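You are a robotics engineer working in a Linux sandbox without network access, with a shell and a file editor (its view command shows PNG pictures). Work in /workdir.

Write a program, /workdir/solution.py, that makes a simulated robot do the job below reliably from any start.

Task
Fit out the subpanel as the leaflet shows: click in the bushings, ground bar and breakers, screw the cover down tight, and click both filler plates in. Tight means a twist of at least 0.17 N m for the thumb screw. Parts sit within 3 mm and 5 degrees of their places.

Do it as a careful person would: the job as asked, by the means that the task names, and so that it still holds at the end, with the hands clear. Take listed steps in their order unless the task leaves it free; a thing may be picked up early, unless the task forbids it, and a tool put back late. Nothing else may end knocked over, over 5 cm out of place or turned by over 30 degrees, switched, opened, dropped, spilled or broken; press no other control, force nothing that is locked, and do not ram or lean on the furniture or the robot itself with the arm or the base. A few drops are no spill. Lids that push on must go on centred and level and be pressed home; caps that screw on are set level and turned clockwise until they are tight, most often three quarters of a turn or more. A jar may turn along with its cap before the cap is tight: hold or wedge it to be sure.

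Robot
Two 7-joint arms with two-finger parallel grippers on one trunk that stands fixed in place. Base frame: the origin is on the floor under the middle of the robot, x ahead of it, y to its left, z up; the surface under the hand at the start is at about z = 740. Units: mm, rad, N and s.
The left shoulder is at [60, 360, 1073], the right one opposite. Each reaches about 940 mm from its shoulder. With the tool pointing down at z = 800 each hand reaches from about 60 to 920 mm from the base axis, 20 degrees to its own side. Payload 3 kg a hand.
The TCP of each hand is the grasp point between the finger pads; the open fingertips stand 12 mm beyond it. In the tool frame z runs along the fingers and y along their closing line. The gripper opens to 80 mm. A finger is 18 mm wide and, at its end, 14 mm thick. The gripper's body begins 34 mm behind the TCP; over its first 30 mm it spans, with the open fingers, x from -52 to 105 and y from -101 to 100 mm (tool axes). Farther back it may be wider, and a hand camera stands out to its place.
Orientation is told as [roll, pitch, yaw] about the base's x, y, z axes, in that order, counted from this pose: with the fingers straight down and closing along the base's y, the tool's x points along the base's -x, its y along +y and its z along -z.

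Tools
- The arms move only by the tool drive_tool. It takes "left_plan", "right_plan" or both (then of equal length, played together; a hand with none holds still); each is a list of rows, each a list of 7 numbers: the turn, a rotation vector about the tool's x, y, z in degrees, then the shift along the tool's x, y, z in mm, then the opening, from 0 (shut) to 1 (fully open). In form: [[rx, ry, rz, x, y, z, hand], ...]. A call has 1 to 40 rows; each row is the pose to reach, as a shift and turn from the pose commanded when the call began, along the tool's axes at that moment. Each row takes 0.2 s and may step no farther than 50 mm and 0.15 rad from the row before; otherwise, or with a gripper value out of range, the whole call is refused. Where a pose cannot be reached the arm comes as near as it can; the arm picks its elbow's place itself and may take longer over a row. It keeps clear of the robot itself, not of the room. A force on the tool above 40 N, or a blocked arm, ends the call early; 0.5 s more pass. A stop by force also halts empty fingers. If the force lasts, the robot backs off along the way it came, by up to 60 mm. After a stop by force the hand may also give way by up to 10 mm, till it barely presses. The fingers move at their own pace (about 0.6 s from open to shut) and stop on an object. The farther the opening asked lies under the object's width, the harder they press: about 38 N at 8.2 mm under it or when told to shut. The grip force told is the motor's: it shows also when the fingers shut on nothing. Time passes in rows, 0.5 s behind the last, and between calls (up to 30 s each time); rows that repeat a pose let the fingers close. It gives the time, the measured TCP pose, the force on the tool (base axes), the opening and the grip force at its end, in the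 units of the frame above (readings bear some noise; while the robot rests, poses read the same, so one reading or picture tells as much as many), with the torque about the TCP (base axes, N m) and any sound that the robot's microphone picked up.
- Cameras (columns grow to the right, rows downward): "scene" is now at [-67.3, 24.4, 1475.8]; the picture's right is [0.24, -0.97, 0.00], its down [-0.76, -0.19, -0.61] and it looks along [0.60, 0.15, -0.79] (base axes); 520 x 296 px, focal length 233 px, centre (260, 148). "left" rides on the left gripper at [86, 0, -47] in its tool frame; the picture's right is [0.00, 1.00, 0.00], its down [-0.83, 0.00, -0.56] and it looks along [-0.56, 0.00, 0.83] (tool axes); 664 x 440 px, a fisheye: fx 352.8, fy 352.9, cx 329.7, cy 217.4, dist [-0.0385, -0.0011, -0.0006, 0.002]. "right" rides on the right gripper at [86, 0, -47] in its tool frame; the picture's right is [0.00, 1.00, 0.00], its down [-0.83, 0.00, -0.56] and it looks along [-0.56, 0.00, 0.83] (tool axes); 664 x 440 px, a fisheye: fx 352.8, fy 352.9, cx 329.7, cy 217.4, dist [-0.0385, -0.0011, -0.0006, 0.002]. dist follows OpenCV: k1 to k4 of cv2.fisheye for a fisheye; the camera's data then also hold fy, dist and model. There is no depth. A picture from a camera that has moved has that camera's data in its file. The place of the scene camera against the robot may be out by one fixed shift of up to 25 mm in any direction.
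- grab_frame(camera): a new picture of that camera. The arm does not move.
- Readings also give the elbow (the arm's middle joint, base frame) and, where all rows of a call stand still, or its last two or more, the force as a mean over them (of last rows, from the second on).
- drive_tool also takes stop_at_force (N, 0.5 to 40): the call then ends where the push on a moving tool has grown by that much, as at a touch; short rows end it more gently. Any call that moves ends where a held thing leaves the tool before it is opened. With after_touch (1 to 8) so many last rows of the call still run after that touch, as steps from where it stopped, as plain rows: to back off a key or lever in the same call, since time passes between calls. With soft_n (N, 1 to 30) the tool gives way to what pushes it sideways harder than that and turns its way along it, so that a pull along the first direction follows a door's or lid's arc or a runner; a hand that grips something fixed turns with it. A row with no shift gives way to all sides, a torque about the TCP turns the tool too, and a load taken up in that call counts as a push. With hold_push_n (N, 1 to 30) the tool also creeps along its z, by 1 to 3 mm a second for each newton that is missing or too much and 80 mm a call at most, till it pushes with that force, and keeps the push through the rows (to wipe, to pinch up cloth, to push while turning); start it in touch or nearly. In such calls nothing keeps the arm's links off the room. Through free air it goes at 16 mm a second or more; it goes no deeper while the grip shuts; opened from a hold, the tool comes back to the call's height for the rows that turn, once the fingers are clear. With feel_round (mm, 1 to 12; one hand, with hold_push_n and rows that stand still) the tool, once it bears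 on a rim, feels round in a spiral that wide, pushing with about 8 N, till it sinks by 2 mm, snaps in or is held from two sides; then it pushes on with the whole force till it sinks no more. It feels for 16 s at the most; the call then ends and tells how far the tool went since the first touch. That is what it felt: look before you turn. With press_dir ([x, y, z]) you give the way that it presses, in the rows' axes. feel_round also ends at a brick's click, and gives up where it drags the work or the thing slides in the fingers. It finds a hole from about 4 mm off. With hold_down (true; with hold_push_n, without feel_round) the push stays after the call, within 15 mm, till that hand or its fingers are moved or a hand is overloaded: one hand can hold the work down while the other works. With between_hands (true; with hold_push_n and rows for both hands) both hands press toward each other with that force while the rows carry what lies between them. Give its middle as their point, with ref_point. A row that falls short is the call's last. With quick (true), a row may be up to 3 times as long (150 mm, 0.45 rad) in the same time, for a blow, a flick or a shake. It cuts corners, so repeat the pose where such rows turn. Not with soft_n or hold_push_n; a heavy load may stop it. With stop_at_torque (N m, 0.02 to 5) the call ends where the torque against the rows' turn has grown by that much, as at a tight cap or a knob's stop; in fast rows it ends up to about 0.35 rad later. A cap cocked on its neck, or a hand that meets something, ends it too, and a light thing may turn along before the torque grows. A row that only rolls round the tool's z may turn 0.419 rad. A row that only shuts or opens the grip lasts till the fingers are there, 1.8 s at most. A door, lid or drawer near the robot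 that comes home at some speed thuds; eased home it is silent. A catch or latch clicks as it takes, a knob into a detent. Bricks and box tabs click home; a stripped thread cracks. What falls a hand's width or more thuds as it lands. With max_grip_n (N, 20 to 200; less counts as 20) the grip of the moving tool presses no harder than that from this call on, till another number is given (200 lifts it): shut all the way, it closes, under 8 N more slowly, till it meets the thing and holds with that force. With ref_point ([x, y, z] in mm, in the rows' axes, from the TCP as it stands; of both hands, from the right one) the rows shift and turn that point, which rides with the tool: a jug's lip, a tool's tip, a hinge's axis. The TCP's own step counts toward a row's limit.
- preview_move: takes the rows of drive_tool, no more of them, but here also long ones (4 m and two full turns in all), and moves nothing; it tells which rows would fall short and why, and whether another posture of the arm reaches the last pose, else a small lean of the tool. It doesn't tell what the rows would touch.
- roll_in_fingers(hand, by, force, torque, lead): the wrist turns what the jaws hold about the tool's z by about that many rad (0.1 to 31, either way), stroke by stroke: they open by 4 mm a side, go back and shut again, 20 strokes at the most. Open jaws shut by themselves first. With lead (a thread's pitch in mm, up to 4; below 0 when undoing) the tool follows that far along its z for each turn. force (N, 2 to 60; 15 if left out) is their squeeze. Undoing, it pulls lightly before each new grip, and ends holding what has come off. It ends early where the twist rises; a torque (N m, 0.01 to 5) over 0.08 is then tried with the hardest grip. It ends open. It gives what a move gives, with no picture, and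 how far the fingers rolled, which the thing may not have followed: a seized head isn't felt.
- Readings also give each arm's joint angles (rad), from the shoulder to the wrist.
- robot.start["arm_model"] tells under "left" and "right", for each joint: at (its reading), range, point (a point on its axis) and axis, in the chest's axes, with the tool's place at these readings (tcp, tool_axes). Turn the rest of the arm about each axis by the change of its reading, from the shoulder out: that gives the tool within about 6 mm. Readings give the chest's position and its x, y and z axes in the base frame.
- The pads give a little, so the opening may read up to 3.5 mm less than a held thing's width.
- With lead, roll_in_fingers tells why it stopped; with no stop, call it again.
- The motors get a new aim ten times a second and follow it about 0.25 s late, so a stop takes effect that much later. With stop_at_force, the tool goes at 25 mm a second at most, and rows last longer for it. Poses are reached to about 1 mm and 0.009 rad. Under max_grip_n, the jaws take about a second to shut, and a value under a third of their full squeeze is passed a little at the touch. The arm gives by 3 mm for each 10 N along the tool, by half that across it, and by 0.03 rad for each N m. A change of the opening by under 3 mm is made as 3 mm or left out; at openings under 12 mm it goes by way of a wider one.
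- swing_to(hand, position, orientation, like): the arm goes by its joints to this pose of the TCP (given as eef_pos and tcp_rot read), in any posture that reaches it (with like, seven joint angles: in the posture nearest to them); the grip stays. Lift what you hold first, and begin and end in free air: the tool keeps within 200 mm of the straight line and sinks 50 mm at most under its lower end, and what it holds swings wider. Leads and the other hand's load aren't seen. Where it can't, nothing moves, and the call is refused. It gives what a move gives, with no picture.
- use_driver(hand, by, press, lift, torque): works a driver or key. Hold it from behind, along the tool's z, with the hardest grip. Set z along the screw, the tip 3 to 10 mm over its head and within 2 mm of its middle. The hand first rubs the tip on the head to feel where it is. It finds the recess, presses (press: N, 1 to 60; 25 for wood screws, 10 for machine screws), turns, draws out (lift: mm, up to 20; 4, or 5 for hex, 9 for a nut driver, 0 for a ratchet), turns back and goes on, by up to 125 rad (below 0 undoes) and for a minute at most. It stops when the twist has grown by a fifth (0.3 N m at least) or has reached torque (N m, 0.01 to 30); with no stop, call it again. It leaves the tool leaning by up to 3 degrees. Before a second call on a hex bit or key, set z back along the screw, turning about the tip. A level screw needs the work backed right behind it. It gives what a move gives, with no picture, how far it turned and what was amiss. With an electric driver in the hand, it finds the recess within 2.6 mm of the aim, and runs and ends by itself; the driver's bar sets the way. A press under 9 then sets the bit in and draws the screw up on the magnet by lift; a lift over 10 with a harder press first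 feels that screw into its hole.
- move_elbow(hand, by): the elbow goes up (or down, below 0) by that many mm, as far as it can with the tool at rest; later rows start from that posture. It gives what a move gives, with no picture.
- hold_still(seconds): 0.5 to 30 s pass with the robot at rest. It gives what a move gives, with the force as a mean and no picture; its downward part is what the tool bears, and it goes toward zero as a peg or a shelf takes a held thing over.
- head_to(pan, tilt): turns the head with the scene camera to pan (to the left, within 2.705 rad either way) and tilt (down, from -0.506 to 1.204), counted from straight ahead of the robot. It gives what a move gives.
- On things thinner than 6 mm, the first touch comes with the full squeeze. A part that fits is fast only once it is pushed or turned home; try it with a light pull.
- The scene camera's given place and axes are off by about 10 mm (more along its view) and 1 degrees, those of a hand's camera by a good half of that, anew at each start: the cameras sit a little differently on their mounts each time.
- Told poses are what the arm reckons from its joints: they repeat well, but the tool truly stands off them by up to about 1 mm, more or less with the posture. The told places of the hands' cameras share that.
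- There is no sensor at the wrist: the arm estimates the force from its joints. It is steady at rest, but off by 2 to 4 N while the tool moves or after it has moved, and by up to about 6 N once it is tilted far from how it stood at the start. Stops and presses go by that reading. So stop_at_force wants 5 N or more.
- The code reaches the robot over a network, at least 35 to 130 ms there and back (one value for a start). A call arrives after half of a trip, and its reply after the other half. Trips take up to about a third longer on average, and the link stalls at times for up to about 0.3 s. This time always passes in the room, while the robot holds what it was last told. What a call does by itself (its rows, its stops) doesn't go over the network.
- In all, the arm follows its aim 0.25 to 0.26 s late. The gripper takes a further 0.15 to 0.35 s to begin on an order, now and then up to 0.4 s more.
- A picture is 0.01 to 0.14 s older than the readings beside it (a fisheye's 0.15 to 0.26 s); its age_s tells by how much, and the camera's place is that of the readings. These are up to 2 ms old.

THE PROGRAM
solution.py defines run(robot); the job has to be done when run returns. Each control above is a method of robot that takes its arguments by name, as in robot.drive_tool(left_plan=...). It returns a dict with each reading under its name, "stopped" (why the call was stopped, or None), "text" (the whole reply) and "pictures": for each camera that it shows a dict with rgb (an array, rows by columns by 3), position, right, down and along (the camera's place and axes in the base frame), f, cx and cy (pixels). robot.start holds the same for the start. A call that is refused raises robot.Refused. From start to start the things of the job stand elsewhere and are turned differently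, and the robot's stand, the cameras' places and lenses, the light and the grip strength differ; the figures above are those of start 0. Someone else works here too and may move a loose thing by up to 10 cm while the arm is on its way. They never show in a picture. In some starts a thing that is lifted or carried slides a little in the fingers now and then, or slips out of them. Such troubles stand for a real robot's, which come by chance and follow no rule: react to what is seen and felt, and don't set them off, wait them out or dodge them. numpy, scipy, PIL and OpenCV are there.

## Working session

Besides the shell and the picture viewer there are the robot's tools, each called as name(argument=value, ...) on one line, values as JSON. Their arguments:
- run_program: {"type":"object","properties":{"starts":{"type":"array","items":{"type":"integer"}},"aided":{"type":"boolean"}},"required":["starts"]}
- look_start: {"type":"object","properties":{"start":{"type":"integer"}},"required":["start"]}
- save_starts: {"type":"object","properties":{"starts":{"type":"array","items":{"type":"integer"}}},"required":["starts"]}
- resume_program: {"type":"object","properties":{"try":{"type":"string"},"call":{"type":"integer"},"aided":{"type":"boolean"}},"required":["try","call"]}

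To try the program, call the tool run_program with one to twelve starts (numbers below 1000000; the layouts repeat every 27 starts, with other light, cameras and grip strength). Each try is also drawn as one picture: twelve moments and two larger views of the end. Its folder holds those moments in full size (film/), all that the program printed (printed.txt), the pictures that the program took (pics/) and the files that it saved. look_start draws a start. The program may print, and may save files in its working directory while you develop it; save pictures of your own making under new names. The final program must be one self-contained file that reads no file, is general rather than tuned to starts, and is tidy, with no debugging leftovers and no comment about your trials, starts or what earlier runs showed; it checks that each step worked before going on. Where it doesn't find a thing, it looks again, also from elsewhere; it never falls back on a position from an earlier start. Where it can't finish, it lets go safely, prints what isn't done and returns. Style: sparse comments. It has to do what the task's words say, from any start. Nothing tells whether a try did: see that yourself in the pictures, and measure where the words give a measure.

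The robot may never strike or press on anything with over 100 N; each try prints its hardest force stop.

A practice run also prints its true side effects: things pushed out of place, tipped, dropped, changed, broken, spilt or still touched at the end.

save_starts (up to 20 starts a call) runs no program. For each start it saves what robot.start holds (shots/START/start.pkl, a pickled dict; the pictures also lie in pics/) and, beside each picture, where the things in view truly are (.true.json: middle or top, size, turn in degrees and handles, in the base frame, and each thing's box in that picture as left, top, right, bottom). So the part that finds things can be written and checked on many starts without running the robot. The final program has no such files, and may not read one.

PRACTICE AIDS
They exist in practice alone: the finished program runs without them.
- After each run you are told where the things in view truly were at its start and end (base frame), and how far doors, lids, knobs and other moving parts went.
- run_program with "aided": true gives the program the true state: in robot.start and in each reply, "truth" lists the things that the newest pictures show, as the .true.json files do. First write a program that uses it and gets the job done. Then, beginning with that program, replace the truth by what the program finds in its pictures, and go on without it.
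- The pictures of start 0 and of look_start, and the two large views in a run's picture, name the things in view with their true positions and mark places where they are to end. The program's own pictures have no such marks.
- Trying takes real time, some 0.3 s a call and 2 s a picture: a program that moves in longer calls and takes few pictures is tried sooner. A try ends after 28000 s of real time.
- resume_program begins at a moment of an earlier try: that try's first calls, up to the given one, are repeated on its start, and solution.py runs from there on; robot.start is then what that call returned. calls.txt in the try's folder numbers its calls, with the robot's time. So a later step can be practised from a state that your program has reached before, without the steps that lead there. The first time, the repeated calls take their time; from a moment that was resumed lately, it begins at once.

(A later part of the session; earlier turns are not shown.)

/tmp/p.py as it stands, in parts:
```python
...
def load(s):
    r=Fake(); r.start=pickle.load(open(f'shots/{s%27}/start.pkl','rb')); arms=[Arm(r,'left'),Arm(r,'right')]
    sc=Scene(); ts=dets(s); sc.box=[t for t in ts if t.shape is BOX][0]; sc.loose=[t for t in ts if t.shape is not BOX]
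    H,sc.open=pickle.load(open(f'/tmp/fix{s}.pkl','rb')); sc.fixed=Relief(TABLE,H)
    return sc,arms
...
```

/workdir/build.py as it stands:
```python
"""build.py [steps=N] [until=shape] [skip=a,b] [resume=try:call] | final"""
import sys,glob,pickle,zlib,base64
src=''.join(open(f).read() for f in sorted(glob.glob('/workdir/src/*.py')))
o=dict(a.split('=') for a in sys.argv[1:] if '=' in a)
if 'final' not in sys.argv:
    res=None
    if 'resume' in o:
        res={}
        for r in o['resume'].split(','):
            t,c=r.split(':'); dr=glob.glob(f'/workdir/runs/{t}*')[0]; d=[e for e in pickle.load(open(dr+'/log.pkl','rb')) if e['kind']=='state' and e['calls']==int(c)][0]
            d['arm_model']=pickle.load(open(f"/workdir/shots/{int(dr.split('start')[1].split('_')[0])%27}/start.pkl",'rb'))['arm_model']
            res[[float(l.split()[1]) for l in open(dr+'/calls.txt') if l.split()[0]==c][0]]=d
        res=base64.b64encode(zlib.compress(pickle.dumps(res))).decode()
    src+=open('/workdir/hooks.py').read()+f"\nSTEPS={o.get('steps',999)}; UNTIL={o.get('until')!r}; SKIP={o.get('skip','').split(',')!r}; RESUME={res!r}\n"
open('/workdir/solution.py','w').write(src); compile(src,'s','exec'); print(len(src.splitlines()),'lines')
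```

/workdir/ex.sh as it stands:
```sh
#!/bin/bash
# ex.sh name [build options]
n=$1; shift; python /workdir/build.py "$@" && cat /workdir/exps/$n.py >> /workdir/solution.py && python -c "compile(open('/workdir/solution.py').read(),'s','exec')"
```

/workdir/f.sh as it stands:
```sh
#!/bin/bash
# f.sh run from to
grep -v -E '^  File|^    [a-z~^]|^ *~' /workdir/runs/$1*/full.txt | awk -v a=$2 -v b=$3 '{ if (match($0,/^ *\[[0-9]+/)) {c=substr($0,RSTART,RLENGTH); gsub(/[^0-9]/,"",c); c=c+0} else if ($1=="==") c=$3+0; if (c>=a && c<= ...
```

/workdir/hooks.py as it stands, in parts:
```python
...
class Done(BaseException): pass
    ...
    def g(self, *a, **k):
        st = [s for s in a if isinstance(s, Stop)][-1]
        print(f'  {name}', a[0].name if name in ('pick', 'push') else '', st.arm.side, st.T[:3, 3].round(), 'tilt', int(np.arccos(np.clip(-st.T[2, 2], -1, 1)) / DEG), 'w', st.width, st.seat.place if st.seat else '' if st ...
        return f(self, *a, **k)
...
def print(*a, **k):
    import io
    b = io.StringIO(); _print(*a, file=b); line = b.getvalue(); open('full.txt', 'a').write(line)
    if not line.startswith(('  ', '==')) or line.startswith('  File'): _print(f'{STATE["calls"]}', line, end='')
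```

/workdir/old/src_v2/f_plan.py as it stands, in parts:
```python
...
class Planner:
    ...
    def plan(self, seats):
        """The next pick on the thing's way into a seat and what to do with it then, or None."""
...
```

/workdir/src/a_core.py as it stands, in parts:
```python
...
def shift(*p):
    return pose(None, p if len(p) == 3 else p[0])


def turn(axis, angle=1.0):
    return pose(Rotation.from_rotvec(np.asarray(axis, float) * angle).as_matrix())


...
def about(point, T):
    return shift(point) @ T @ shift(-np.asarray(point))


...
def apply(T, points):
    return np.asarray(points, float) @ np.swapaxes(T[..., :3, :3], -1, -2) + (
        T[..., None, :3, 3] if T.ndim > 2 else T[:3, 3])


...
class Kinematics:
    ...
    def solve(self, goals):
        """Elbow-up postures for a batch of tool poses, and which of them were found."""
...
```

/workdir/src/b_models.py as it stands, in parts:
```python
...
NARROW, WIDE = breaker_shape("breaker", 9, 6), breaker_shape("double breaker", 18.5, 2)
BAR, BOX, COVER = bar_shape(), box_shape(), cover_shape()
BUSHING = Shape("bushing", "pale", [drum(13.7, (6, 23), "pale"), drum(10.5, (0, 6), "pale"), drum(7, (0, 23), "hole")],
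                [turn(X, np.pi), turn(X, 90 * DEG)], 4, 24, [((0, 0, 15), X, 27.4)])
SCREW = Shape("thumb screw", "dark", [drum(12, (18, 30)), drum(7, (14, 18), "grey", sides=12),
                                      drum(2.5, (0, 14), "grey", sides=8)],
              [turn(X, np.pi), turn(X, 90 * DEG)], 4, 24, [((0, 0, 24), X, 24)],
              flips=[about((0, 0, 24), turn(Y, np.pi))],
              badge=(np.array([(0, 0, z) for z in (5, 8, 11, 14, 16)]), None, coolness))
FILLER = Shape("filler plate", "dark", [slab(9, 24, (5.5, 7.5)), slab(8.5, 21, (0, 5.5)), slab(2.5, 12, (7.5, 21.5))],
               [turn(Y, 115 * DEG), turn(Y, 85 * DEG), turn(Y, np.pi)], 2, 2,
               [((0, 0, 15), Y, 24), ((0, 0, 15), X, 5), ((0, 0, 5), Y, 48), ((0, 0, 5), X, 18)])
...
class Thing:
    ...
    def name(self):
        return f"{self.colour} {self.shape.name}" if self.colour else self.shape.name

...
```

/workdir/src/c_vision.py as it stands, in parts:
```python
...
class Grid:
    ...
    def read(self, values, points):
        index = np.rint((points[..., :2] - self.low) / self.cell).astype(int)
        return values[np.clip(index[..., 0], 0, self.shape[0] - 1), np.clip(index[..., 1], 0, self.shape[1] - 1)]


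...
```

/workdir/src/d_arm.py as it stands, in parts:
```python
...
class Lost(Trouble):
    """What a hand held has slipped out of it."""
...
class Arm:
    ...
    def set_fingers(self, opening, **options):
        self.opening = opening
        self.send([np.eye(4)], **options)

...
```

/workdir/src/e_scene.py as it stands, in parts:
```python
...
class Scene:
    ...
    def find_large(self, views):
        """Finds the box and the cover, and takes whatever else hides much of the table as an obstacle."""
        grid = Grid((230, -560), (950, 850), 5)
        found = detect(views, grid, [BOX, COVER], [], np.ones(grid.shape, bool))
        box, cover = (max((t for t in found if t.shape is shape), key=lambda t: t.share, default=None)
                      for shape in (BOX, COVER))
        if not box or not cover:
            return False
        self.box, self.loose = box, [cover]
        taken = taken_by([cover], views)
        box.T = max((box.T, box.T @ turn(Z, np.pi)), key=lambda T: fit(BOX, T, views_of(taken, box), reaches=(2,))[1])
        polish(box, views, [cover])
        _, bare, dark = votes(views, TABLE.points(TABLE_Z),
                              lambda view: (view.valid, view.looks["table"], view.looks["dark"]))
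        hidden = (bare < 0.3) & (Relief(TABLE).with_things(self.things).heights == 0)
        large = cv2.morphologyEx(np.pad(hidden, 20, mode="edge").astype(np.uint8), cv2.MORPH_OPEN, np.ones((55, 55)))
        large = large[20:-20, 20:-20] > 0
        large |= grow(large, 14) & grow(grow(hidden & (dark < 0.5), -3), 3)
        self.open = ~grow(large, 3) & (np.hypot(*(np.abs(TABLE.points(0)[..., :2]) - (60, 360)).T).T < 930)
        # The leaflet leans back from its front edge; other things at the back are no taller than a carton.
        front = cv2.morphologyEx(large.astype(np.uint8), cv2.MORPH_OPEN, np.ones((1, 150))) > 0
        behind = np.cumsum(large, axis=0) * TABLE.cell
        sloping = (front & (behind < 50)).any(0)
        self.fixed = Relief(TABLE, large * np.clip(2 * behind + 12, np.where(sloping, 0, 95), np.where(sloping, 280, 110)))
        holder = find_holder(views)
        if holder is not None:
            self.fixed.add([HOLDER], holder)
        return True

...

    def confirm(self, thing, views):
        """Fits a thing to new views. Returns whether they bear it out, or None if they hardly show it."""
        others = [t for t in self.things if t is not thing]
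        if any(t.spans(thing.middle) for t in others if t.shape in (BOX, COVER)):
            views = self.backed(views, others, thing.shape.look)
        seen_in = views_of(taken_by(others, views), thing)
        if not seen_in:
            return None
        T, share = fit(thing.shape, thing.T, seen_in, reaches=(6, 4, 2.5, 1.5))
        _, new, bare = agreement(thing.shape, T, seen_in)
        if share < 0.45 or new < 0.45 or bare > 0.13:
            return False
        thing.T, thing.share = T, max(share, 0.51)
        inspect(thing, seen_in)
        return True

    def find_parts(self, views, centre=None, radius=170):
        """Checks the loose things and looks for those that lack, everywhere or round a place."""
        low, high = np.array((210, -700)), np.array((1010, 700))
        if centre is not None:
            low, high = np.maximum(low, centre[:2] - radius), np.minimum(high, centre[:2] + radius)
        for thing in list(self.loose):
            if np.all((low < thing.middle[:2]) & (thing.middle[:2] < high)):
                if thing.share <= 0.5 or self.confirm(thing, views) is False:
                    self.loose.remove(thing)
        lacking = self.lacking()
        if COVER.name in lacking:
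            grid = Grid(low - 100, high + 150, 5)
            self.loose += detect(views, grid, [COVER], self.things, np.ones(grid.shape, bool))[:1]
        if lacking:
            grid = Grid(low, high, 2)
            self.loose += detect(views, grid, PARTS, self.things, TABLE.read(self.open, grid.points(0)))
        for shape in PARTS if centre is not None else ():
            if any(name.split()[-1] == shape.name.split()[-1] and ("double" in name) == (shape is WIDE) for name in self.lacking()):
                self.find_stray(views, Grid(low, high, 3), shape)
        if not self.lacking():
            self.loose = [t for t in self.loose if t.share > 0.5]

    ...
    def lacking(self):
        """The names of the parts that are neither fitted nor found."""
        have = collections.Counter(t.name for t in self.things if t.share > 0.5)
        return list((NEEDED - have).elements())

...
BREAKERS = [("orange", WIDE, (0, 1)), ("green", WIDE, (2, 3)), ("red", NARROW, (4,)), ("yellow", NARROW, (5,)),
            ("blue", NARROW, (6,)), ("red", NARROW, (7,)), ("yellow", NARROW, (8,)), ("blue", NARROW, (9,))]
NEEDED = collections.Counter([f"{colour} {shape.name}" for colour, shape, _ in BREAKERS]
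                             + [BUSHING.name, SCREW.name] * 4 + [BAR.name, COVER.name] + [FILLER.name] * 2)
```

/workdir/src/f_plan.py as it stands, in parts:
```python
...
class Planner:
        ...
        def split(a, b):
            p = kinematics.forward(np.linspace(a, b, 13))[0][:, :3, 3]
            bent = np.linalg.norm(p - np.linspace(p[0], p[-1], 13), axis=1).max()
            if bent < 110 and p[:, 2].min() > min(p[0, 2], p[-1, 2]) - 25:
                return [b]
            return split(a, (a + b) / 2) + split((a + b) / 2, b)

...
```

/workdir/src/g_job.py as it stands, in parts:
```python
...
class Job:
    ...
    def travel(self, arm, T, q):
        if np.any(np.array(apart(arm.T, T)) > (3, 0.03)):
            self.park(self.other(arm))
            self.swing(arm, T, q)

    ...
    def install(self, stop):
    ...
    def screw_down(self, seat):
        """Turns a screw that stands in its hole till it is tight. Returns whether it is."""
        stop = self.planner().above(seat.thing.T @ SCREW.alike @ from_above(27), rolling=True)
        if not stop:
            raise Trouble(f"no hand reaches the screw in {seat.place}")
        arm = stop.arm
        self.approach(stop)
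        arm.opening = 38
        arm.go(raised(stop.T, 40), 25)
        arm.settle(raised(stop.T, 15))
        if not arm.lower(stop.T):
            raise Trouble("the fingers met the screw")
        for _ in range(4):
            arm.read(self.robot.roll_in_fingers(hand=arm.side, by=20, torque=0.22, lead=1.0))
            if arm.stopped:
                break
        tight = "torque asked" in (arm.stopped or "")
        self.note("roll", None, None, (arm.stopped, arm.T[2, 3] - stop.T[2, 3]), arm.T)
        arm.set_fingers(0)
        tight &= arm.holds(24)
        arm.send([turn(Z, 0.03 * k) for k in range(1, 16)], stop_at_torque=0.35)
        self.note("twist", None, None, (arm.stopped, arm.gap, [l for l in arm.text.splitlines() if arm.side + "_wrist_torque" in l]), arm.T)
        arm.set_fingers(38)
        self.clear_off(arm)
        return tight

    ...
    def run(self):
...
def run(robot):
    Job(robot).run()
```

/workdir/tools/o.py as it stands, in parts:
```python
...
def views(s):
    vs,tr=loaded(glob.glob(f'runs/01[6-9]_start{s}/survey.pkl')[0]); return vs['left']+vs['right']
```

```bash
cd /workdir && cat > ed.py <<'E'
def edit(p,*pairs):
    s=open(p).read()
    for a,b in pairs:
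        assert s.count(a)==1,(p,a,s.count(a)); s=s.replace(a,b)
    open(p,'w').write(s)
E
python - <<'E'
from ed import edit
edit('src/e_scene.py',
("""    def confirm(self, thing, views):
        \"\"\"Fits a thing to new views. Returns whether they bear it out, or None if they hardly show it.\"\"\"
""","""    def confirm(self, thing, views, aside=False):
        \"\"\"Fits a thing to new views. Returns whether they bear it out, or None if they hardly show it.\"\"\"
"""),
("""            return False
        thing.T, thing.share = T, max(share, 0.51)""","""            return None if aside and bare < 0.1 else False
        thing.T, thing.share = T, max(share, 0.51)"""),
("""                if thing.share <= 0.5 or self.confirm(thing, views) is False:
""","""                aside = centre is not None and np.linalg.norm((thing.middle - centre)[:2]) > 110
                if thing.share <= 0.5 or self.confirm(thing, views, aside) is False:
"""),
("""            if any(name.split()[-1] == shape.name.split()[-1] and ("double" in name) == (shape is WIDE) for name in self.lacking()):
""","""            if any(SHAPES[name] is shape for name in self.lacking()):
"""),
("""NEEDED = collections.Counter([f"{colour} {shape.name}" for colour, shape, _ in BREAKERS]
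                             + [BUSHING.name, SCREW.name] * 4 + [BAR.name, COVER.name] + [FILLER.name] * 2)
""","""KIT = ([(f"{colour} {shape.name}", shape) for colour, shape, _ in BREAKERS]
       + [(shape.name, shape) for shape in [BUSHING, SCREW] * 4 + [BAR, COVER] + [FILLER] * 2])
SHAPES, NEEDED = dict(KIT), collections.Counter(name for name, _ in KIT)
"""))
edit('src/g_job.py',('"torque asked" in (arm.stopped or "")','"torque" in (arm.stopped or "")'))
E
cat > exps/drops.py <<'E'

PLANS = {
    'pale': dict(skip=(), drops={'bushing': ['box', 'box', 'pile'], 'ground bar': ['box']}, until='double breaker'),
    'pile': dict(skip=('bushing', 'ground bar'), drops={'double breaker': ['pile', 'cover'], 'breaker': ['pile', 'wall', 'pile']}, until='cover', most=5),
    'inbox': dict(skip=('bushing', 'ground bar'), drops={'breaker': ['seat', 'box']}, until='cover', most=4),
    'top': dict(skip=('bushing', 'ground bar', 'breaker', 'double breaker'), drops={'thumb screw': ['top', 'top'], 'filler plate': ['top']}, until=None, most=2),
}
def main(job):
    global UNTIL
    key = round(job.robot.start['left_eef_pos'][0], 1); name = WHICH[min(WHICH, key=lambda k: abs(k - key))]; plan = PLANS[name]; print('plan', name, key)
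    job.groups = [g[:plan.get('most', 4)] for g in job.groups if g[0].shape.name not in plan['skip']]; UNTIL = plan['until']
    if plan['until'] == 'cover': job.groups = job.groups[:plan['most']] + [g for g in job.groups if g[0].shape is COVER]
    rnd = np.random.default_rng(int(key * 10)); install = Job.install
    def dropping(self, stop):
        arm, thing = stop.arm, stop.arm.thing; todo = plan['drops'].get(thing.shape.name)
        if not todo or STATE.get('dropped') is stop.seat.shape and rnd.random() < 0.5: STATE['dropped'] = None; return install(self, stop)
        kind = todo.pop(0); STATE['dropped'] = stop.seat.shape; box = self.scene.box.T; here = apply(stop.T @ arm.hold, thing.shape.middle)
        if kind == 'seat': p = here + (0, 0, 70)
        elif kind == 'box': p = apply(box, (rnd.uniform(-60, 120), rnd.uniform(-70, 50), 150))
        elif kind == 'top': p = apply(box, (rnd.uniform(-110, 110), rnd.uniform(50, 70), 130))
        elif kind == 'wall': p = apply(box, (rnd.uniform(-60, 60), -106, 140))
        elif kind == 'cover': p = apply([t for t in self.scene.loose if t.shape is COVER][0].T, (rnd.uniform(-60, 60), 55, 110))
        else: p = min((t for t in self.scene.loose if t.shape in (NARROW, WIDE)), key=lambda t: np.linalg.norm(t.middle - (450, 0, 750))).middle + (*rnd.normal(0, 14, 2), 100)
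        for spin in (0, 1, -1, 2, -2, 3):
            T = shift(p - here) @ about(here, turn(Z, spin + rnd.normal(0, 0.3) * (kind != 'seat'))) @ stop.T
            q, ok = arm.kinematics.solve(T)
            if ok[0]: break
        else: return install(self, stop)
        self.travel(arm, T, q[0]); print('DROP', kind, thing.name, p.round()); arm.thing = None; arm.set_fingers(stop.width + 15); arm.set_fingers(0); arm.thing = thing
        raise Lost(arm)
    Job.install = dropping
    job.run()
E
cat > key.py <<'E'
import pickle,sys
print('WHICH =',{round(pickle.load(open(f'/workdir/shots/{int(a.split(":")[0])%27}/start.pkl','rb'))['left_eef_pos'][0],1):a.split(':')[1] for a in sys.argv[1:]})
E
for s in 0 2 3 4 5 6 7 9 12 19; do python key.py $s:x; done; python - <<'E'
import json
for r in ('029_start83','029_start90','029_start93'):
    print(r, json.load(open(f'/workdir/runs/{r}/pics/000_left.json'))['position'])
for s in (2,9,12): print(json.load(open(f'/workdir/shots/{s}/pics/000_left.json'))['position'])
E
```

```text
WHICH = {457.7: 'x'}
WHICH = {512.4: 'x'}
WHICH = {618.5: 'x'}
WHICH = {480.6: 'x'}
WHICH = {677.9: 'x'}
WHICH = {607.6: 'x'}
WHICH = {506.9: 'x'}
WHICH = {592.8: 'x'}
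WHICH = {405.2: 'x'}
WHICH = {554.3: 'x'}
029_start83 [321.3, 49.6, 1111.1]
029_start90 [394.9, 70.4, 1055.9]
029_start93 [478.4, 114.0, 1128.0]
[426.2, 98.9, 1121.4]
[506.9, 133.8, 1126.2]
[319.8, 66.9, 1128.1]
```

```bash
cd /workdir && ./ex.sh drops && python key.py 2:pale 9:pile 12:inbox 19:top >> solution.py && tail -1 solution.py; export OMP_NUM_THREADS=1 OPENBLAS_NUM_THREADS=1; (nohup python /tmp/d.py $(seq 27 53) > /tmp/d.out 2>&1 &)
```

```text
2547 lines
WHICH = {512.4: 'pale', 592.8: 'pile', 405.2: 'inbox', 554.3: 'top'}
```

run_program(starts=[2,9,12,19])

```text
start 2: the program ran to its end; ended at 1293 s after 760 calls; force stops 0; side effects: none; picture: runs/030_start2/film.png
truly, at the start (base frame, mm): panel cover middle [556.0, 416.0, 759.0], turned -170.0 degrees; cable bushing middle [806.0, -492.0, 751.0], turned -42.0 degrees; cable bushing middle [864.0, -310.0, 751.0], turned -44.0 degrees; cable bushing middle [799.0, -413.0, 751.0], turned -86.0 degrees; cable bushing middle [742.0, -480.0, 751.0], turned -91.0 degrees; ground bar middle [749.0, 173.0, 745.0], turned -56.0 degrees; fifty amp breaker middle [589.0, -450.0, 759.0], turned 114.0 degrees; thirty amp breaker middle [582.0, -254.0, 759.0], turned 28.0 degrees; twenty amp breaker middle [761.0, -232.0, 749.0], turned -171.0 degrees; ground fault breaker middle [754.0, -41.0, 749.0], turned -143.0 degrees; fifteen amp breaker middle [718.0, -386.0, 749.0], turned 13.0 degrees; twenty amp breaker middle [711.0, -272.0, 749.0], turned 63.0 degrees; ground fault breaker middle [393.0, -117.0, 749.0], turned -56.0 degrees; fifteen amp breaker middle [364.0, -353.0, 749.0], turned -9.0 degrees; thumb screw middle [736.0, -324.0, 755.0], turned 149.0 degrees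; thumb screw middle [878.0, -392.0, 755.0], turned -170.0 degrees
truly, at the end (base frame, mm): panel cover middle [556.0, 416.0, 759.0], turned -170.0 degrees; cable bushing middle [633.0, 167.0, 765.0], turned 51.0 degrees; cable bushing middle [661.0, 0.0, 756.0], turned -107.0 degrees; cable bushing middle [661.0, -60.0, 756.0], turned -38.0 degrees; cable bushing middle [520.0, -81.0, 764.0], turned 109.0 degrees; ground bar middle [749.0, 173.0, 745.0], turned -56.0 degrees; fifty amp breaker middle [589.0, -450.0, 759.0], turned 114.0 degrees; thirty amp breaker middle [582.0, -254.0, 759.0], turned 28.0 degrees; twenty amp breaker middle [761.0, -232.0, 749.0], turned -171.0 degrees; ground fault breaker middle [754.0, -41.0, 749.0], turned -143.0 degrees; fifteen amp breaker middle [718.0, -386.0, 749.0], turned 13.0 degrees; twenty amp breaker middle [711.0, -272.0, 749.0], turned 63.0 degrees; ground fault breaker middle [393.0, -117.0, 749.0], turned -56.0 degrees; fifteen amp breaker middle [364.0, -353.0, 749.0], turned -9.0 degrees; thumb screw middle [736.0, -324.0, 755.0], turned 149.0 degrees; thumb screw middle [878.0, -392.0, 755.0], turned -170.0 degrees
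0 plan pale 512.4
110 DROP box bushing [568. -79. 890.]
112 the bushing slipped out of the right hand
393 DROP box bushing [602. -60. 890.]
395 the bushing slipped out of the right hand
419 the right hand did not get hold of the bushing
760 not done: bushing in hole 1
760 not done: bushing in hole 2
760 not done: ground bar in its clips
760 not done: orange double breaker in slot 1
760 not done: green double breaker in slot 3
760 not done: red breaker in slot 5
760 not done: yellow breaker in slot 6
760 not done: blue breaker in slot 7
760 not done: red breaker in slot 8
760 not done: yellow breaker in slot 9
760 not done: blue breaker in slot 10
760 not done: cover in the box
760 not done: thumb screw in corner 1
760 not done: thumb screw in corner 2
760 not done: thumb screw in corner 3
760 not done: thumb screw in corner 4
760 not done: filler plate in slot 11
760 not done: filler plate in slot 12
760 END call 760 t 1293.3 wall 1125

start 9: the program ran to its end; ended at 1131 s after 642 calls; force stops 0; side effects: lc breaker3 is still touched; picture: runs/030_start9/film.png
truly, at the start (base frame, mm): panel cover middle [484.0, 366.0, 759.0], turned -22.0 degrees; cable bushing middle [741.0, -135.0, 751.0], turned -91.0 degrees; cable bushing middle [800.0, -201.0, 751.0], turned -107.0 degrees; cable bushing middle [471.0, -421.0, 751.0], turned 128.0 degrees; cable bushing middle [709.0, -454.0, 751.0], turned -42.0 degrees; ground bar middle [559.0, 172.0, 745.0], turned 171.0 degrees; fifty amp breaker middle [474.0, -539.0, 759.0], turned 178.0 degrees; thirty amp breaker middle [418.0, -115.0, 759.0], turned -39.0 degrees; twenty amp breaker middle [633.0, -505.0, 749.0], turned -75.0 degrees; ground fault breaker middle [733.0, -333.0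, 749.0], turned -100.0 degrees; fifteen amp breaker middle [562.0, -278.0, 749.0], turned 9.0 degrees; twenty amp breaker middle [458.0, -333.0, 749.0], turned -11.0 degrees; ground fault breaker middle [424.0, -226.0, 749.0], turned -102.0 degrees; fifteen amp breaker middle [586.0, -404.0, 749.0], turned -24.0 degrees; thumb screw middle [817.0, -49.0, 755.0], turned -69.0 degrees; thumb screw middle [716.0, -204.0, 755.0], turned 128.0 degrees
truly, at the end (base frame, mm): panel cover middle [484.0, 366.0, 759.0], turned -22.0 degrees; cable bushing middle [741.0, -135.0, 751.0], turned -91.0 degrees; cable bushing middle [800.0, -201.0, 751.0], turned -107.0 degrees; cable bushing middle [471.0, -421.0, 751.0], turned 128.0 degrees; cable bushing middle [709.0, -454.0, 751.0], turned -42.0 degrees; ground bar middle [559.0, 172.0, 745.0], turned 171.0 degrees; fifty amp breaker middle [590.0, 75.0, 799.0], turned -90.0 degrees; thirty amp breaker middle [590.0, 37.0, 799.0], turned -90.0 degrees; twenty amp breaker middle [291.0, 62.0, 749.0], turned 36.0 degrees; ground fault breaker middle [188.0, -27.0, 748.0], turned 0.0 degrees; fifteen amp breaker middle [370.0, -80.0, 749.0], turned -72.0 degrees; twenty amp breaker middle [590.0, 9.0, 799.0], turned -90.0 degrees; ground fault breaker middle [590.0, -11.0, 799.0], turned -90.0 degrees; fifteen amp breaker middle [590.0, -30.0, 799.0], turned -90.0 degrees; thumb screw middle [817.0, -49.0, 755.0], turned -69.0 degrees; thumb screw middle [716.0, -204.0, 755.0], turned 128.0 degrees
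0 plan pile 592.8
107 the right hand did not get hold of the orange double breaker
157 DROP pile orange double breaker [ 411. -121.  858.]
159 the orange double breaker slipped out of the right hand
323 DROP pile red breaker [ 430. -231.  849.]
325 the red breaker slipped out of the right hand
356 DROP wall red breaker [483.   4. 880.]
358 the red breaker slipped out of the left hand
515 DROP pile yellow breaker [295.  46. 849.]
517 the yellow breaker slipped out of the left hand
642 END call 642 t 1131.3 wall 1024

start 12: the program ran to its end; ended at 1430 s after 852 calls; force stops 0; side effects: none; picture: runs/030_start12/film.png
truly, at the start (base frame, mm): panel cover middle [761.0, 423.0, 759.0], turned -176.0 degrees; cable bushing middle [521.0, -270.0, 751.0], turned -57.0 degrees; cable bushing middle [813.0, -90.0, 751.0], turned 102.0 degrees; cable bushing middle [525.0, -188.0, 751.0], turned -161.0 degrees; cable bushing middle [682.0, -263.0, 751.0], turned 161.0 degrees; fifty amp breaker middle [681.0, -342.0, 759.0], turned -89.0 degrees; thirty amp breaker middle [423.0, -61.0, 759.0], turned -3.0 degrees; twenty amp breaker middle [646.0, -480.0, 749.0], turned -36.0 degrees; ground fault breaker middle [909.0, -189.0, 749.0], turned 90.0 degrees; fifteen amp breaker middle [539.0, -426.0, 749.0], turned 104.0 degrees; twenty amp breaker middle [768.0, -493.0, 749.0], turned -22.0 degrees; ground fault breaker middle [419.0, -343.0, 749.0], turned -173.0 degrees; fifteen amp breaker middle [718.0, -137.0, 749.0], turned -145.0 degrees; thumb screw middle [449.0, -199.0, 755.0], turned 172.0 degrees; thumb screw middle [878.0, -255.0, 755.0], turned -30.0 degrees; thumb screw middle [610.0, -206.0, 755.0], turned 159.0 degrees
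truly, at the end (base frame, mm): panel cover middle [761.0, 423.0, 759.0], turned -176.0 degrees; cable bushing middle [521.0, -270.0, 751.0], turned -57.0 degrees; cable bushing middle [813.0, -90.0, 751.0], turned 102.0 degrees; cable bushing middle [525.0, -188.0, 751.0], turned -161.0 degrees; cable bushing middle [682.0, -263.0, 751.0], turned 161.0 degrees; ground bar middle [716.0, 8.0, 745.0], turned 109.0 degrees; fifty amp breaker middle [590.0, 125.0, 799.0], turned -90.0 degrees; thirty amp breaker middle [590.0, 87.0, 799.0], turned -90.0 degrees; twenty amp breaker middle [525.0, -67.0, 773.0], turned 0.0 degrees; ground fault breaker middle [909.0, -189.0, 749.0], turned 90.0 degrees; fifteen amp breaker middle [539.0, -426.0, 749.0], turned 104.0 degrees; twenty amp breaker middle [667.0, 39.0, 784.0], turned 5.0 degrees; ground fault breaker middle [419.0, -343.0, 749.0], turned -173.0 degrees; fifteen amp breaker middle [718.0, -137.0, 749.0], turned -145.0 degrees; thumb screw middle [449.0, -199.0, 755.0], turned 172.0 degrees; thumb screw middle [878.0, -255.0, 755.0], turned -30.0 degrees
0 plan inbox 405.2
249 DROP seat red breaker [591.  58. 869.]
251 the red breaker slipped out of the left hand
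512 DROP box red breaker [531. -24. 890.]
514 the red breaker slipped out of the left hand
852 not done: red breaker in slot 5
852 not done: yellow breaker in slot 6
852 not done: cover in the box
852 END call 852 t 1430.3 wall 1231

start 19: the program ran to its end; ended at 1165 s after 498 calls; force stops 0; side effects: none; picture: runs/030_start19/film.png
truly, at the start (base frame, mm): panel cover middle [565.0, 431.0, 759.0], turned 138.0 degrees; cable bushing middle [502.0, -221.0, 751.0], turned 55.0 degrees; cable bushing middle [820.0, -293.0, 751.0], turned 79.0 degrees; cable bushing middle [933.0, -247.0, 751.0], turned 172.0 degrees; cable bushing middle [713.0, -431.0, 751.0], turned -130.0 degrees; ground bar middle [793.0, 236.0, 748.0], turned -80.0 degrees; fifty amp breaker middle [607.0, -356.0, 759.0], turned 36.0 degrees; thirty amp breaker middle [433.0, -130.0, 759.0], turned 170.0 degrees; twenty amp breaker middle [587.0, -510.0, 749.0], turned 13.0 degrees; ground fault breaker middle [668.0, -203.0, 749.0], turned -71.0 degrees; fifteen amp breaker middle [726.0, -503.0, 749.0], turned 110.0 degrees; twenty amp breaker middle [490.0, -336.0, 749.0], turned -170.0 degrees; ground fault breaker middle [778.0, -168.0, 749.0], turned 114.0 degrees; fifteen amp breaker middle [711.0, -267.0, 749.0], turned 109.0 degrees; thumb screw middle [906.0, -342.0, 755.0], turned -11.0 degrees; thumb screw middle [615.0, -143.0, 755.0], turned 23.0 degrees
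truly, at the end (base frame, mm): panel cover middle [640.0, 30.0, 820.0], turned -90.0 degrees; cable bushing middle [502.0, -221.0, 751.0], turned 55.0 degrees; cable bushing middle [820.0, -293.0, 751.0], turned 79.0 degrees; cable bushing middle [933.0, -247.0, 751.0], turned 172.0 degrees; cable bushing middle [713.0, -431.0, 751.0], turned -130.0 degrees; ground bar middle [793.0, 236.0, 748.0], turned -80.0 degrees; fifty amp breaker middle [607.0, -356.0, 759.0], turned 36.0 degrees; thirty amp breaker middle [433.0, -130.0, 759.0], turned 170.0 degrees; twenty amp breaker middle [587.0, -510.0, 749.0], turned 13.0 degrees; ground fault breaker middle [668.0, -203.0, 749.0], turned -71.0 degrees; fifteen amp breaker middle [726.0, -503.0, 749.0], turned 110.0 degrees; twenty amp breaker middle [490.0, -336.0, 749.0], turned -170.0 degrees; ground fault breaker middle [778.0, -168.0, 749.0], turned 114.0 degrees; fifteen amp breaker middle [711.0, -267.0, 749.0], turned 109.0 degrees; thumb screw middle [723.0, 173.0, 813.0], turned 115.0 degrees; thumb screw middle [615.0, -143.0, 755.0], turned 23.0 degrees
0 plan top 554.3
168 DROP top thumb screw [695.   7. 870.]
170 the thumb screw slipped out of the right hand
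202 DROP top thumb screw [709.  57. 870.]
204 the thumb screw slipped out of the left hand
265 the thumb screw is not where it was
383 DROP top filler plate [696.  59. 870.]
385 the filler plate slipped out of the left hand
498 END call 498 t 1165.2 wall 1008
```

```bash
cd /workdir && cat /tmp/d.out | cut -c1-160; ./f.sh 030_start19 160 500 | grep -v -E "drive_tool stopped|feel|round " | cut -c1-140
```

```text
   32 thumb screw 0 [ 840. -167.  758.] [0.03 0.   1.  ] 0.83 ('thumb screw', array([-0.39, -1.88, -2.65])) 
   33 yellow breaker 2 [ 703. -160.  752.] [ 1.   -0.02 -0.02] 0.76 ('ground fault', array([0.68, 1.48, 2.93])) 
   33 blue breaker 1 [ 884. -261.  749.] [-1. -0.  0.] 0.54 ('fifteen amp ', array([1.06, 4.08, 0.  ])) 
   33 bushing 0 [ 879. -381.  754.] [0.02 0.   1.  ] 0.86 ('cable bushin', array([1.13, 2.77, 3.03])) 
44 7 34 [0.82, 0.94] [3, 5, 1, 4, 4, 2] fil [(0, 0.96), (0, 0.88)] scr [0, 0, 0, 0] bar [(1, 0.83)] bbgoorry
   44 orange double breaker 2 [ 620. -125.  758.] [1. 0. 0.] 0.53 ('ground fault', array([-0.11,  0.04,  8.5 ]))  COLOUR
   lacking ['yellow breaker'] [[640.0, -87.0], [698.0, -35.0], [698.0, 6.0]]
   47 ground bar 1 [763. 156. 745.] [0. 1. 0.] 0.69 ('ground bar', array([ 3.73, -0.07,  0.  ])) 
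   48 thumb screw 0 [ 841. -177.  758.] [0.02 0.01 1.  ] 0.84  
   53 thumb screw 0 [ 800. -175.  759.] [ 0.02 -0.01  1.  ] 0.95 ('thumb screw', array([ 0.04, -0.13, -1.87])) 
   [161|33] pick 1.0 [-0.  -0.2  0. ] [0.  0.  0.4]
DROP top thumb screw [695.   7. 870.]
the thumb screw slipped out of the right hand
   [188|38] look [] [695.4   6.8 886.4] [0. 0. 0.]
== call 188 t=332 wall=405 thumb screw
  pick thumb screw left [695.   7. 842.] tilt 2 w 24 
   [195|39] pick 0.72 [-0.3  0.1  0. ] [-0.  -0.  -0.2]
DROP top thumb screw [709.  57. 870.]
the thumb screw slipped out of the left hand
   [222|44] look [] [708.2  56.9 886.6] [0. 0. 0.]
== call 222 t=393 wall=453 thumb screw
  pick thumb screw left [707.  58. 841.] tilt 6 w 24 
   [226|45] pick 0.91 [ 0.4 -0.4 -0.1] [-0.   0.  -0.1]
  install  left [ 556. -114.  833.] tilt 0 w 24 corner 2
      [253] roll_in_fingers stopped: the twist at the wrist rose to the torque asked for [ 557.4 -112.6  835.1]
   [253|45] roll ('the twist at the wrist rose to the torque asked for', np.float64(-1.8999999999999773)) [142.7 -82.3  95.1]
   [255|45] twist (None, 23.0, ['left_wrist_torque: [0.03, -0.25, 0.23]']) [142.6 -82.   95.1]
== call 258 t=616 wall=603 thumb screw
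  pick thumb screw right [ 906. -342.  769.] tilt 22 w 24 
the thumb screw is not where it was
   [282|51] look [] [ 905.3 -342.1  755. ] [0. 0. 0.]
== call 282 t=652 wall=628 thumb screw
  pick thumb screw right [ 908. -342.  767.] tilt 22 w 24 
   [286|52] pick 0.94 [-0.2 -0.2  0. ] [ 0.   0.  -0.1]
  install  right [724. 175. 829.] tilt 22 w 24 corner 1
      [316] roll_in_fingers stopped: the twist at the wrist rose to the torque asked for [723.3 173.5 833.4]
   [316|52] roll ('the twist at the wrist rose to the torque asked for', np.float64(-3.6000000000000227)) [-143.5   83.5   93.4]
   [318|52] twist ('stopped in row 3 (left hand): the torque grew by the amount asked; the commanded pose is now the measured one', 23.8, ['
== call 321 t=861 wall=757 filler plate
  push filler plate right [831. -64. 765.] tilt 14 w 0.0 (np.int64(0), array([  9.3, -30.6,   0. ]))
   [328|53] pick 0.9 [-0.4 -0.3  0. ] [0.  0.  0.4]
   [331|53] pushed None [-1.3  0.2  0.2] [ 0.4 -0.3 -0.4]
   [351|58] look [] [ 851.2 -117.3  750.8] [0. 0. 0.]
== call 351 t=910 wall=801 filler plate
  pick filler plate right [ 849. -112.  763.] tilt 22 w 5 
   [355|59] pick 0.96 [0.2 0.6 0. ] [ 0.   0.  -0.2]
  put_down  right [376.  10. 763.] tilt 22 w 5 
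   [366|59] down -0.3 [0.6 0.3 0.1] [ 0.1 -0.1  0. ]
== call 369 t=946 wall=829 filler plate
  pick filler plate left [370.   8. 760.] tilt 0 w 24 
   [376|60] pick 0.84 [0.6 1.3 0. ] [ 0.  0. -0.]
DROP top filler plate [696.  59. 870.]
the filler plate slipped out of the left hand
   [403|65] look [] [694.5  57.  879.4] [0. 0. 0.]
== call 403 t=995 wall=867 filler plate
  pick filler plate left [695.  58. 831.] tilt 1 w 24 
   [407|66] pick 0.86 [-0.1 -0.6 -0. ] [-0.  -0.   0.6]
  install  left [640. -58. 826.] tilt 0 w 24 slot 11
      [421] drive_tool heard: snap 
   [422|66] press True [88.   0.9 86.3]
== call 427 t=1038 wall=902 filler plate
  push filler plate left [776. -52. 784.] tilt 24 w 0.0 (np.int64(80), array([25.9, 84.1,  0. ]))
   [431|67] pick 0.89 [-0.1 -0.5  0. ] [ 0.   0.  -0.1]
   [434|67] pushed None [-0.3 -0.7  1.4] [ 0.5 -0.1  0.1]
   [452|72] look [] [813.8  87.3 750.8] [0. 0. 0.]
== call 452 t=1084 wall=943 filler plate
  pick filler plate left [802.  86. 761.] tilt 0 w 5 
   [456|73] pick 0.86 [0.3 0.8 0. ] [0.  0.  0.1]
  put_down  left [401.   9. 760.] tilt 0 w 5 
   [467|73] down 0.1 [-0.7  0.1 -0.1] [ 0.1 -0.1 -0.2]
== call 470 t=1118 wall=967 filler plate
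  pick filler plate left [398.   8. 760.] tilt 0 w 24 
   [474|74] pick 0.83 [-0.7 -0.7  0. ] [-0.   0.   0.4]
  install  left [640. -77. 826.] tilt 0 w 24 slot 12
      [489] drive_tool heard: snap 
   [489|74] press True [107.5   1.   85.4]
END call 498 t 1165.2 wall 1008
```

```bash
cd /workdir && ./f.sh 030_start2 105 470 | grep -v -E "drive_tool stopped|feel|round |snap|touch|press" | cut -c1-140; ./f.sh 030_start9 150 650 | grep -E "DROP|look|pick [a-z]|push" | cut -c1-120
```

```text
      [111] drive_tool heard: thud 
the bushing slipped out of the right hand
   [128|37] look ['bushing'] [567.8 -78.9 907.4] [0. 0. 0.]
== call 239 t=416 wall=465 bushing
  pick bushing right [ 799. -413.  770.] tilt 0 w 27.4 
   [243|72] pick 1.0 [-0.5 -0.3  0. ] [ 0.   0.  -0.7]
  install  right [661. -60. 774.] tilt 0 w 27.4 hole 4
== call 381 t=659 wall=646 bushing
  pick bushing right [ 742. -480.  770.] tilt 0 w 27.4 
   [385|107] pick 1.0 [ 0.3 -0.3  0. ] [ 0.  0. -1.]
DROP box bushing [602. -60. 890.]
      [394] drive_tool heard: thud 
the bushing slipped out of the right hand
   [411|112] look ['bushing', 'bushing'] [602.1 -59.5 908.3] [0. 0. 0.]
== call 411 t=709 wall=682 bushing
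  pick bushing right [ 864. -310.  757.] tilt 7 w 27.4 
   [415|113] pick 0.95 [-0.8 -0.1  0. ] [ 0.   0.  -0.4]
   [418|113] miss 0.0 [-0.1 -0.4 -0.7] [ 0.4  0.2 -0.1]
the right hand did not get hold of the bushing
   [436|118] look ['bushing', 'bushing'] [ 864.6 -309.6  751.5] [0. 0. 0.]
== call 436 t=747 wall=710 bushing
  pick bushing right [ 934. -346.  761.] tilt 37 w 27.4 
   [440|119] pick 0.89 [-0.3  0.2  0. ] [ 0.   0.  -0.2]
  put_down  right [370.  15. 762.] tilt 37 w 27.4 
   [450|119] down 0.0 [-0.3 -0.7 -0.2] [ 0.  -0.  -0.1]
== call 453 t=780 wall=735 bushing
  pick bushing right [370.  10. 770.] tilt 0 w 27.4 
   [457|120] pick 0.97 [-0.5  0.3  0. ] [ 0.   0.  -0.4]
  install  right [661.   0. 774.] tilt 0 w 27.4 hole 3
DROP pile orange double breaker [ 411. -121.  858.]
   [177|45] look [] [ 411.  -120.3  879.4] [0. 0. 0.]
  pick orange double breaker right [ 453. -228.  788.] tilt 7 w 42.0 
  pick orange double breaker right [340.  40. 794.] tilt 0 w 42.0 
  pick green double breaker left [ 380. -115.  768.] tilt 0 w 41.0 
  pick green double breaker right [328.   2. 766.] tilt 52 w 42.0 
  pick green double breaker left [340.  10. 794.] tilt 0 w 42.0 
  pick green double breaker left [340.  10. 794.] tilt 0 w 42.0 
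  pick red breaker right [ 631. -528.  758.] tilt 30 w 42 
  pick red breaker right [341.  12. 794.] tilt 0 w 42 
DROP pile red breaker [ 430. -231.  849.]
   [343|58] look [] [ 431.  -232.9  869.8] [0. 0. 0.]
  pick red breaker left [ 464. -227.  812.] tilt 0 w 42 
DROP wall red breaker [483.   4. 880.]
   [379|64] look ['red breaker'] [483.3   2.1 901. ] [0. 0. 0.]
  pick red breaker right [ 479. -343.  757.] tilt 14 w 42 
  pick red breaker left [369. -78. 794.] tilt 0 w 42 
  pick yellow breaker right [ 721. -353.  757.] tilt 14 w 42 
  pick yellow breaker left [369. -78. 794.] tilt 0 w 42 
DROP pile yellow breaker [295.  46. 849.]
   [535|90] look [] [296.3  42.8 869.8] [0. 0. 0.]
  pick yellow breaker right [ 413. -252.  758.] tilt 30 w 42 
  pick yellow breaker left [370. -78. 794.] tilt 0 w 42 
  pick blue breaker right [ 555. -243.  755.] tilt 0 w 41 
  pick blue breaker right [ 603. -419.  758.] tilt 30 w 42 
  pick blue breaker left [ 342. -230.  794.] tilt 0 w 42 
```

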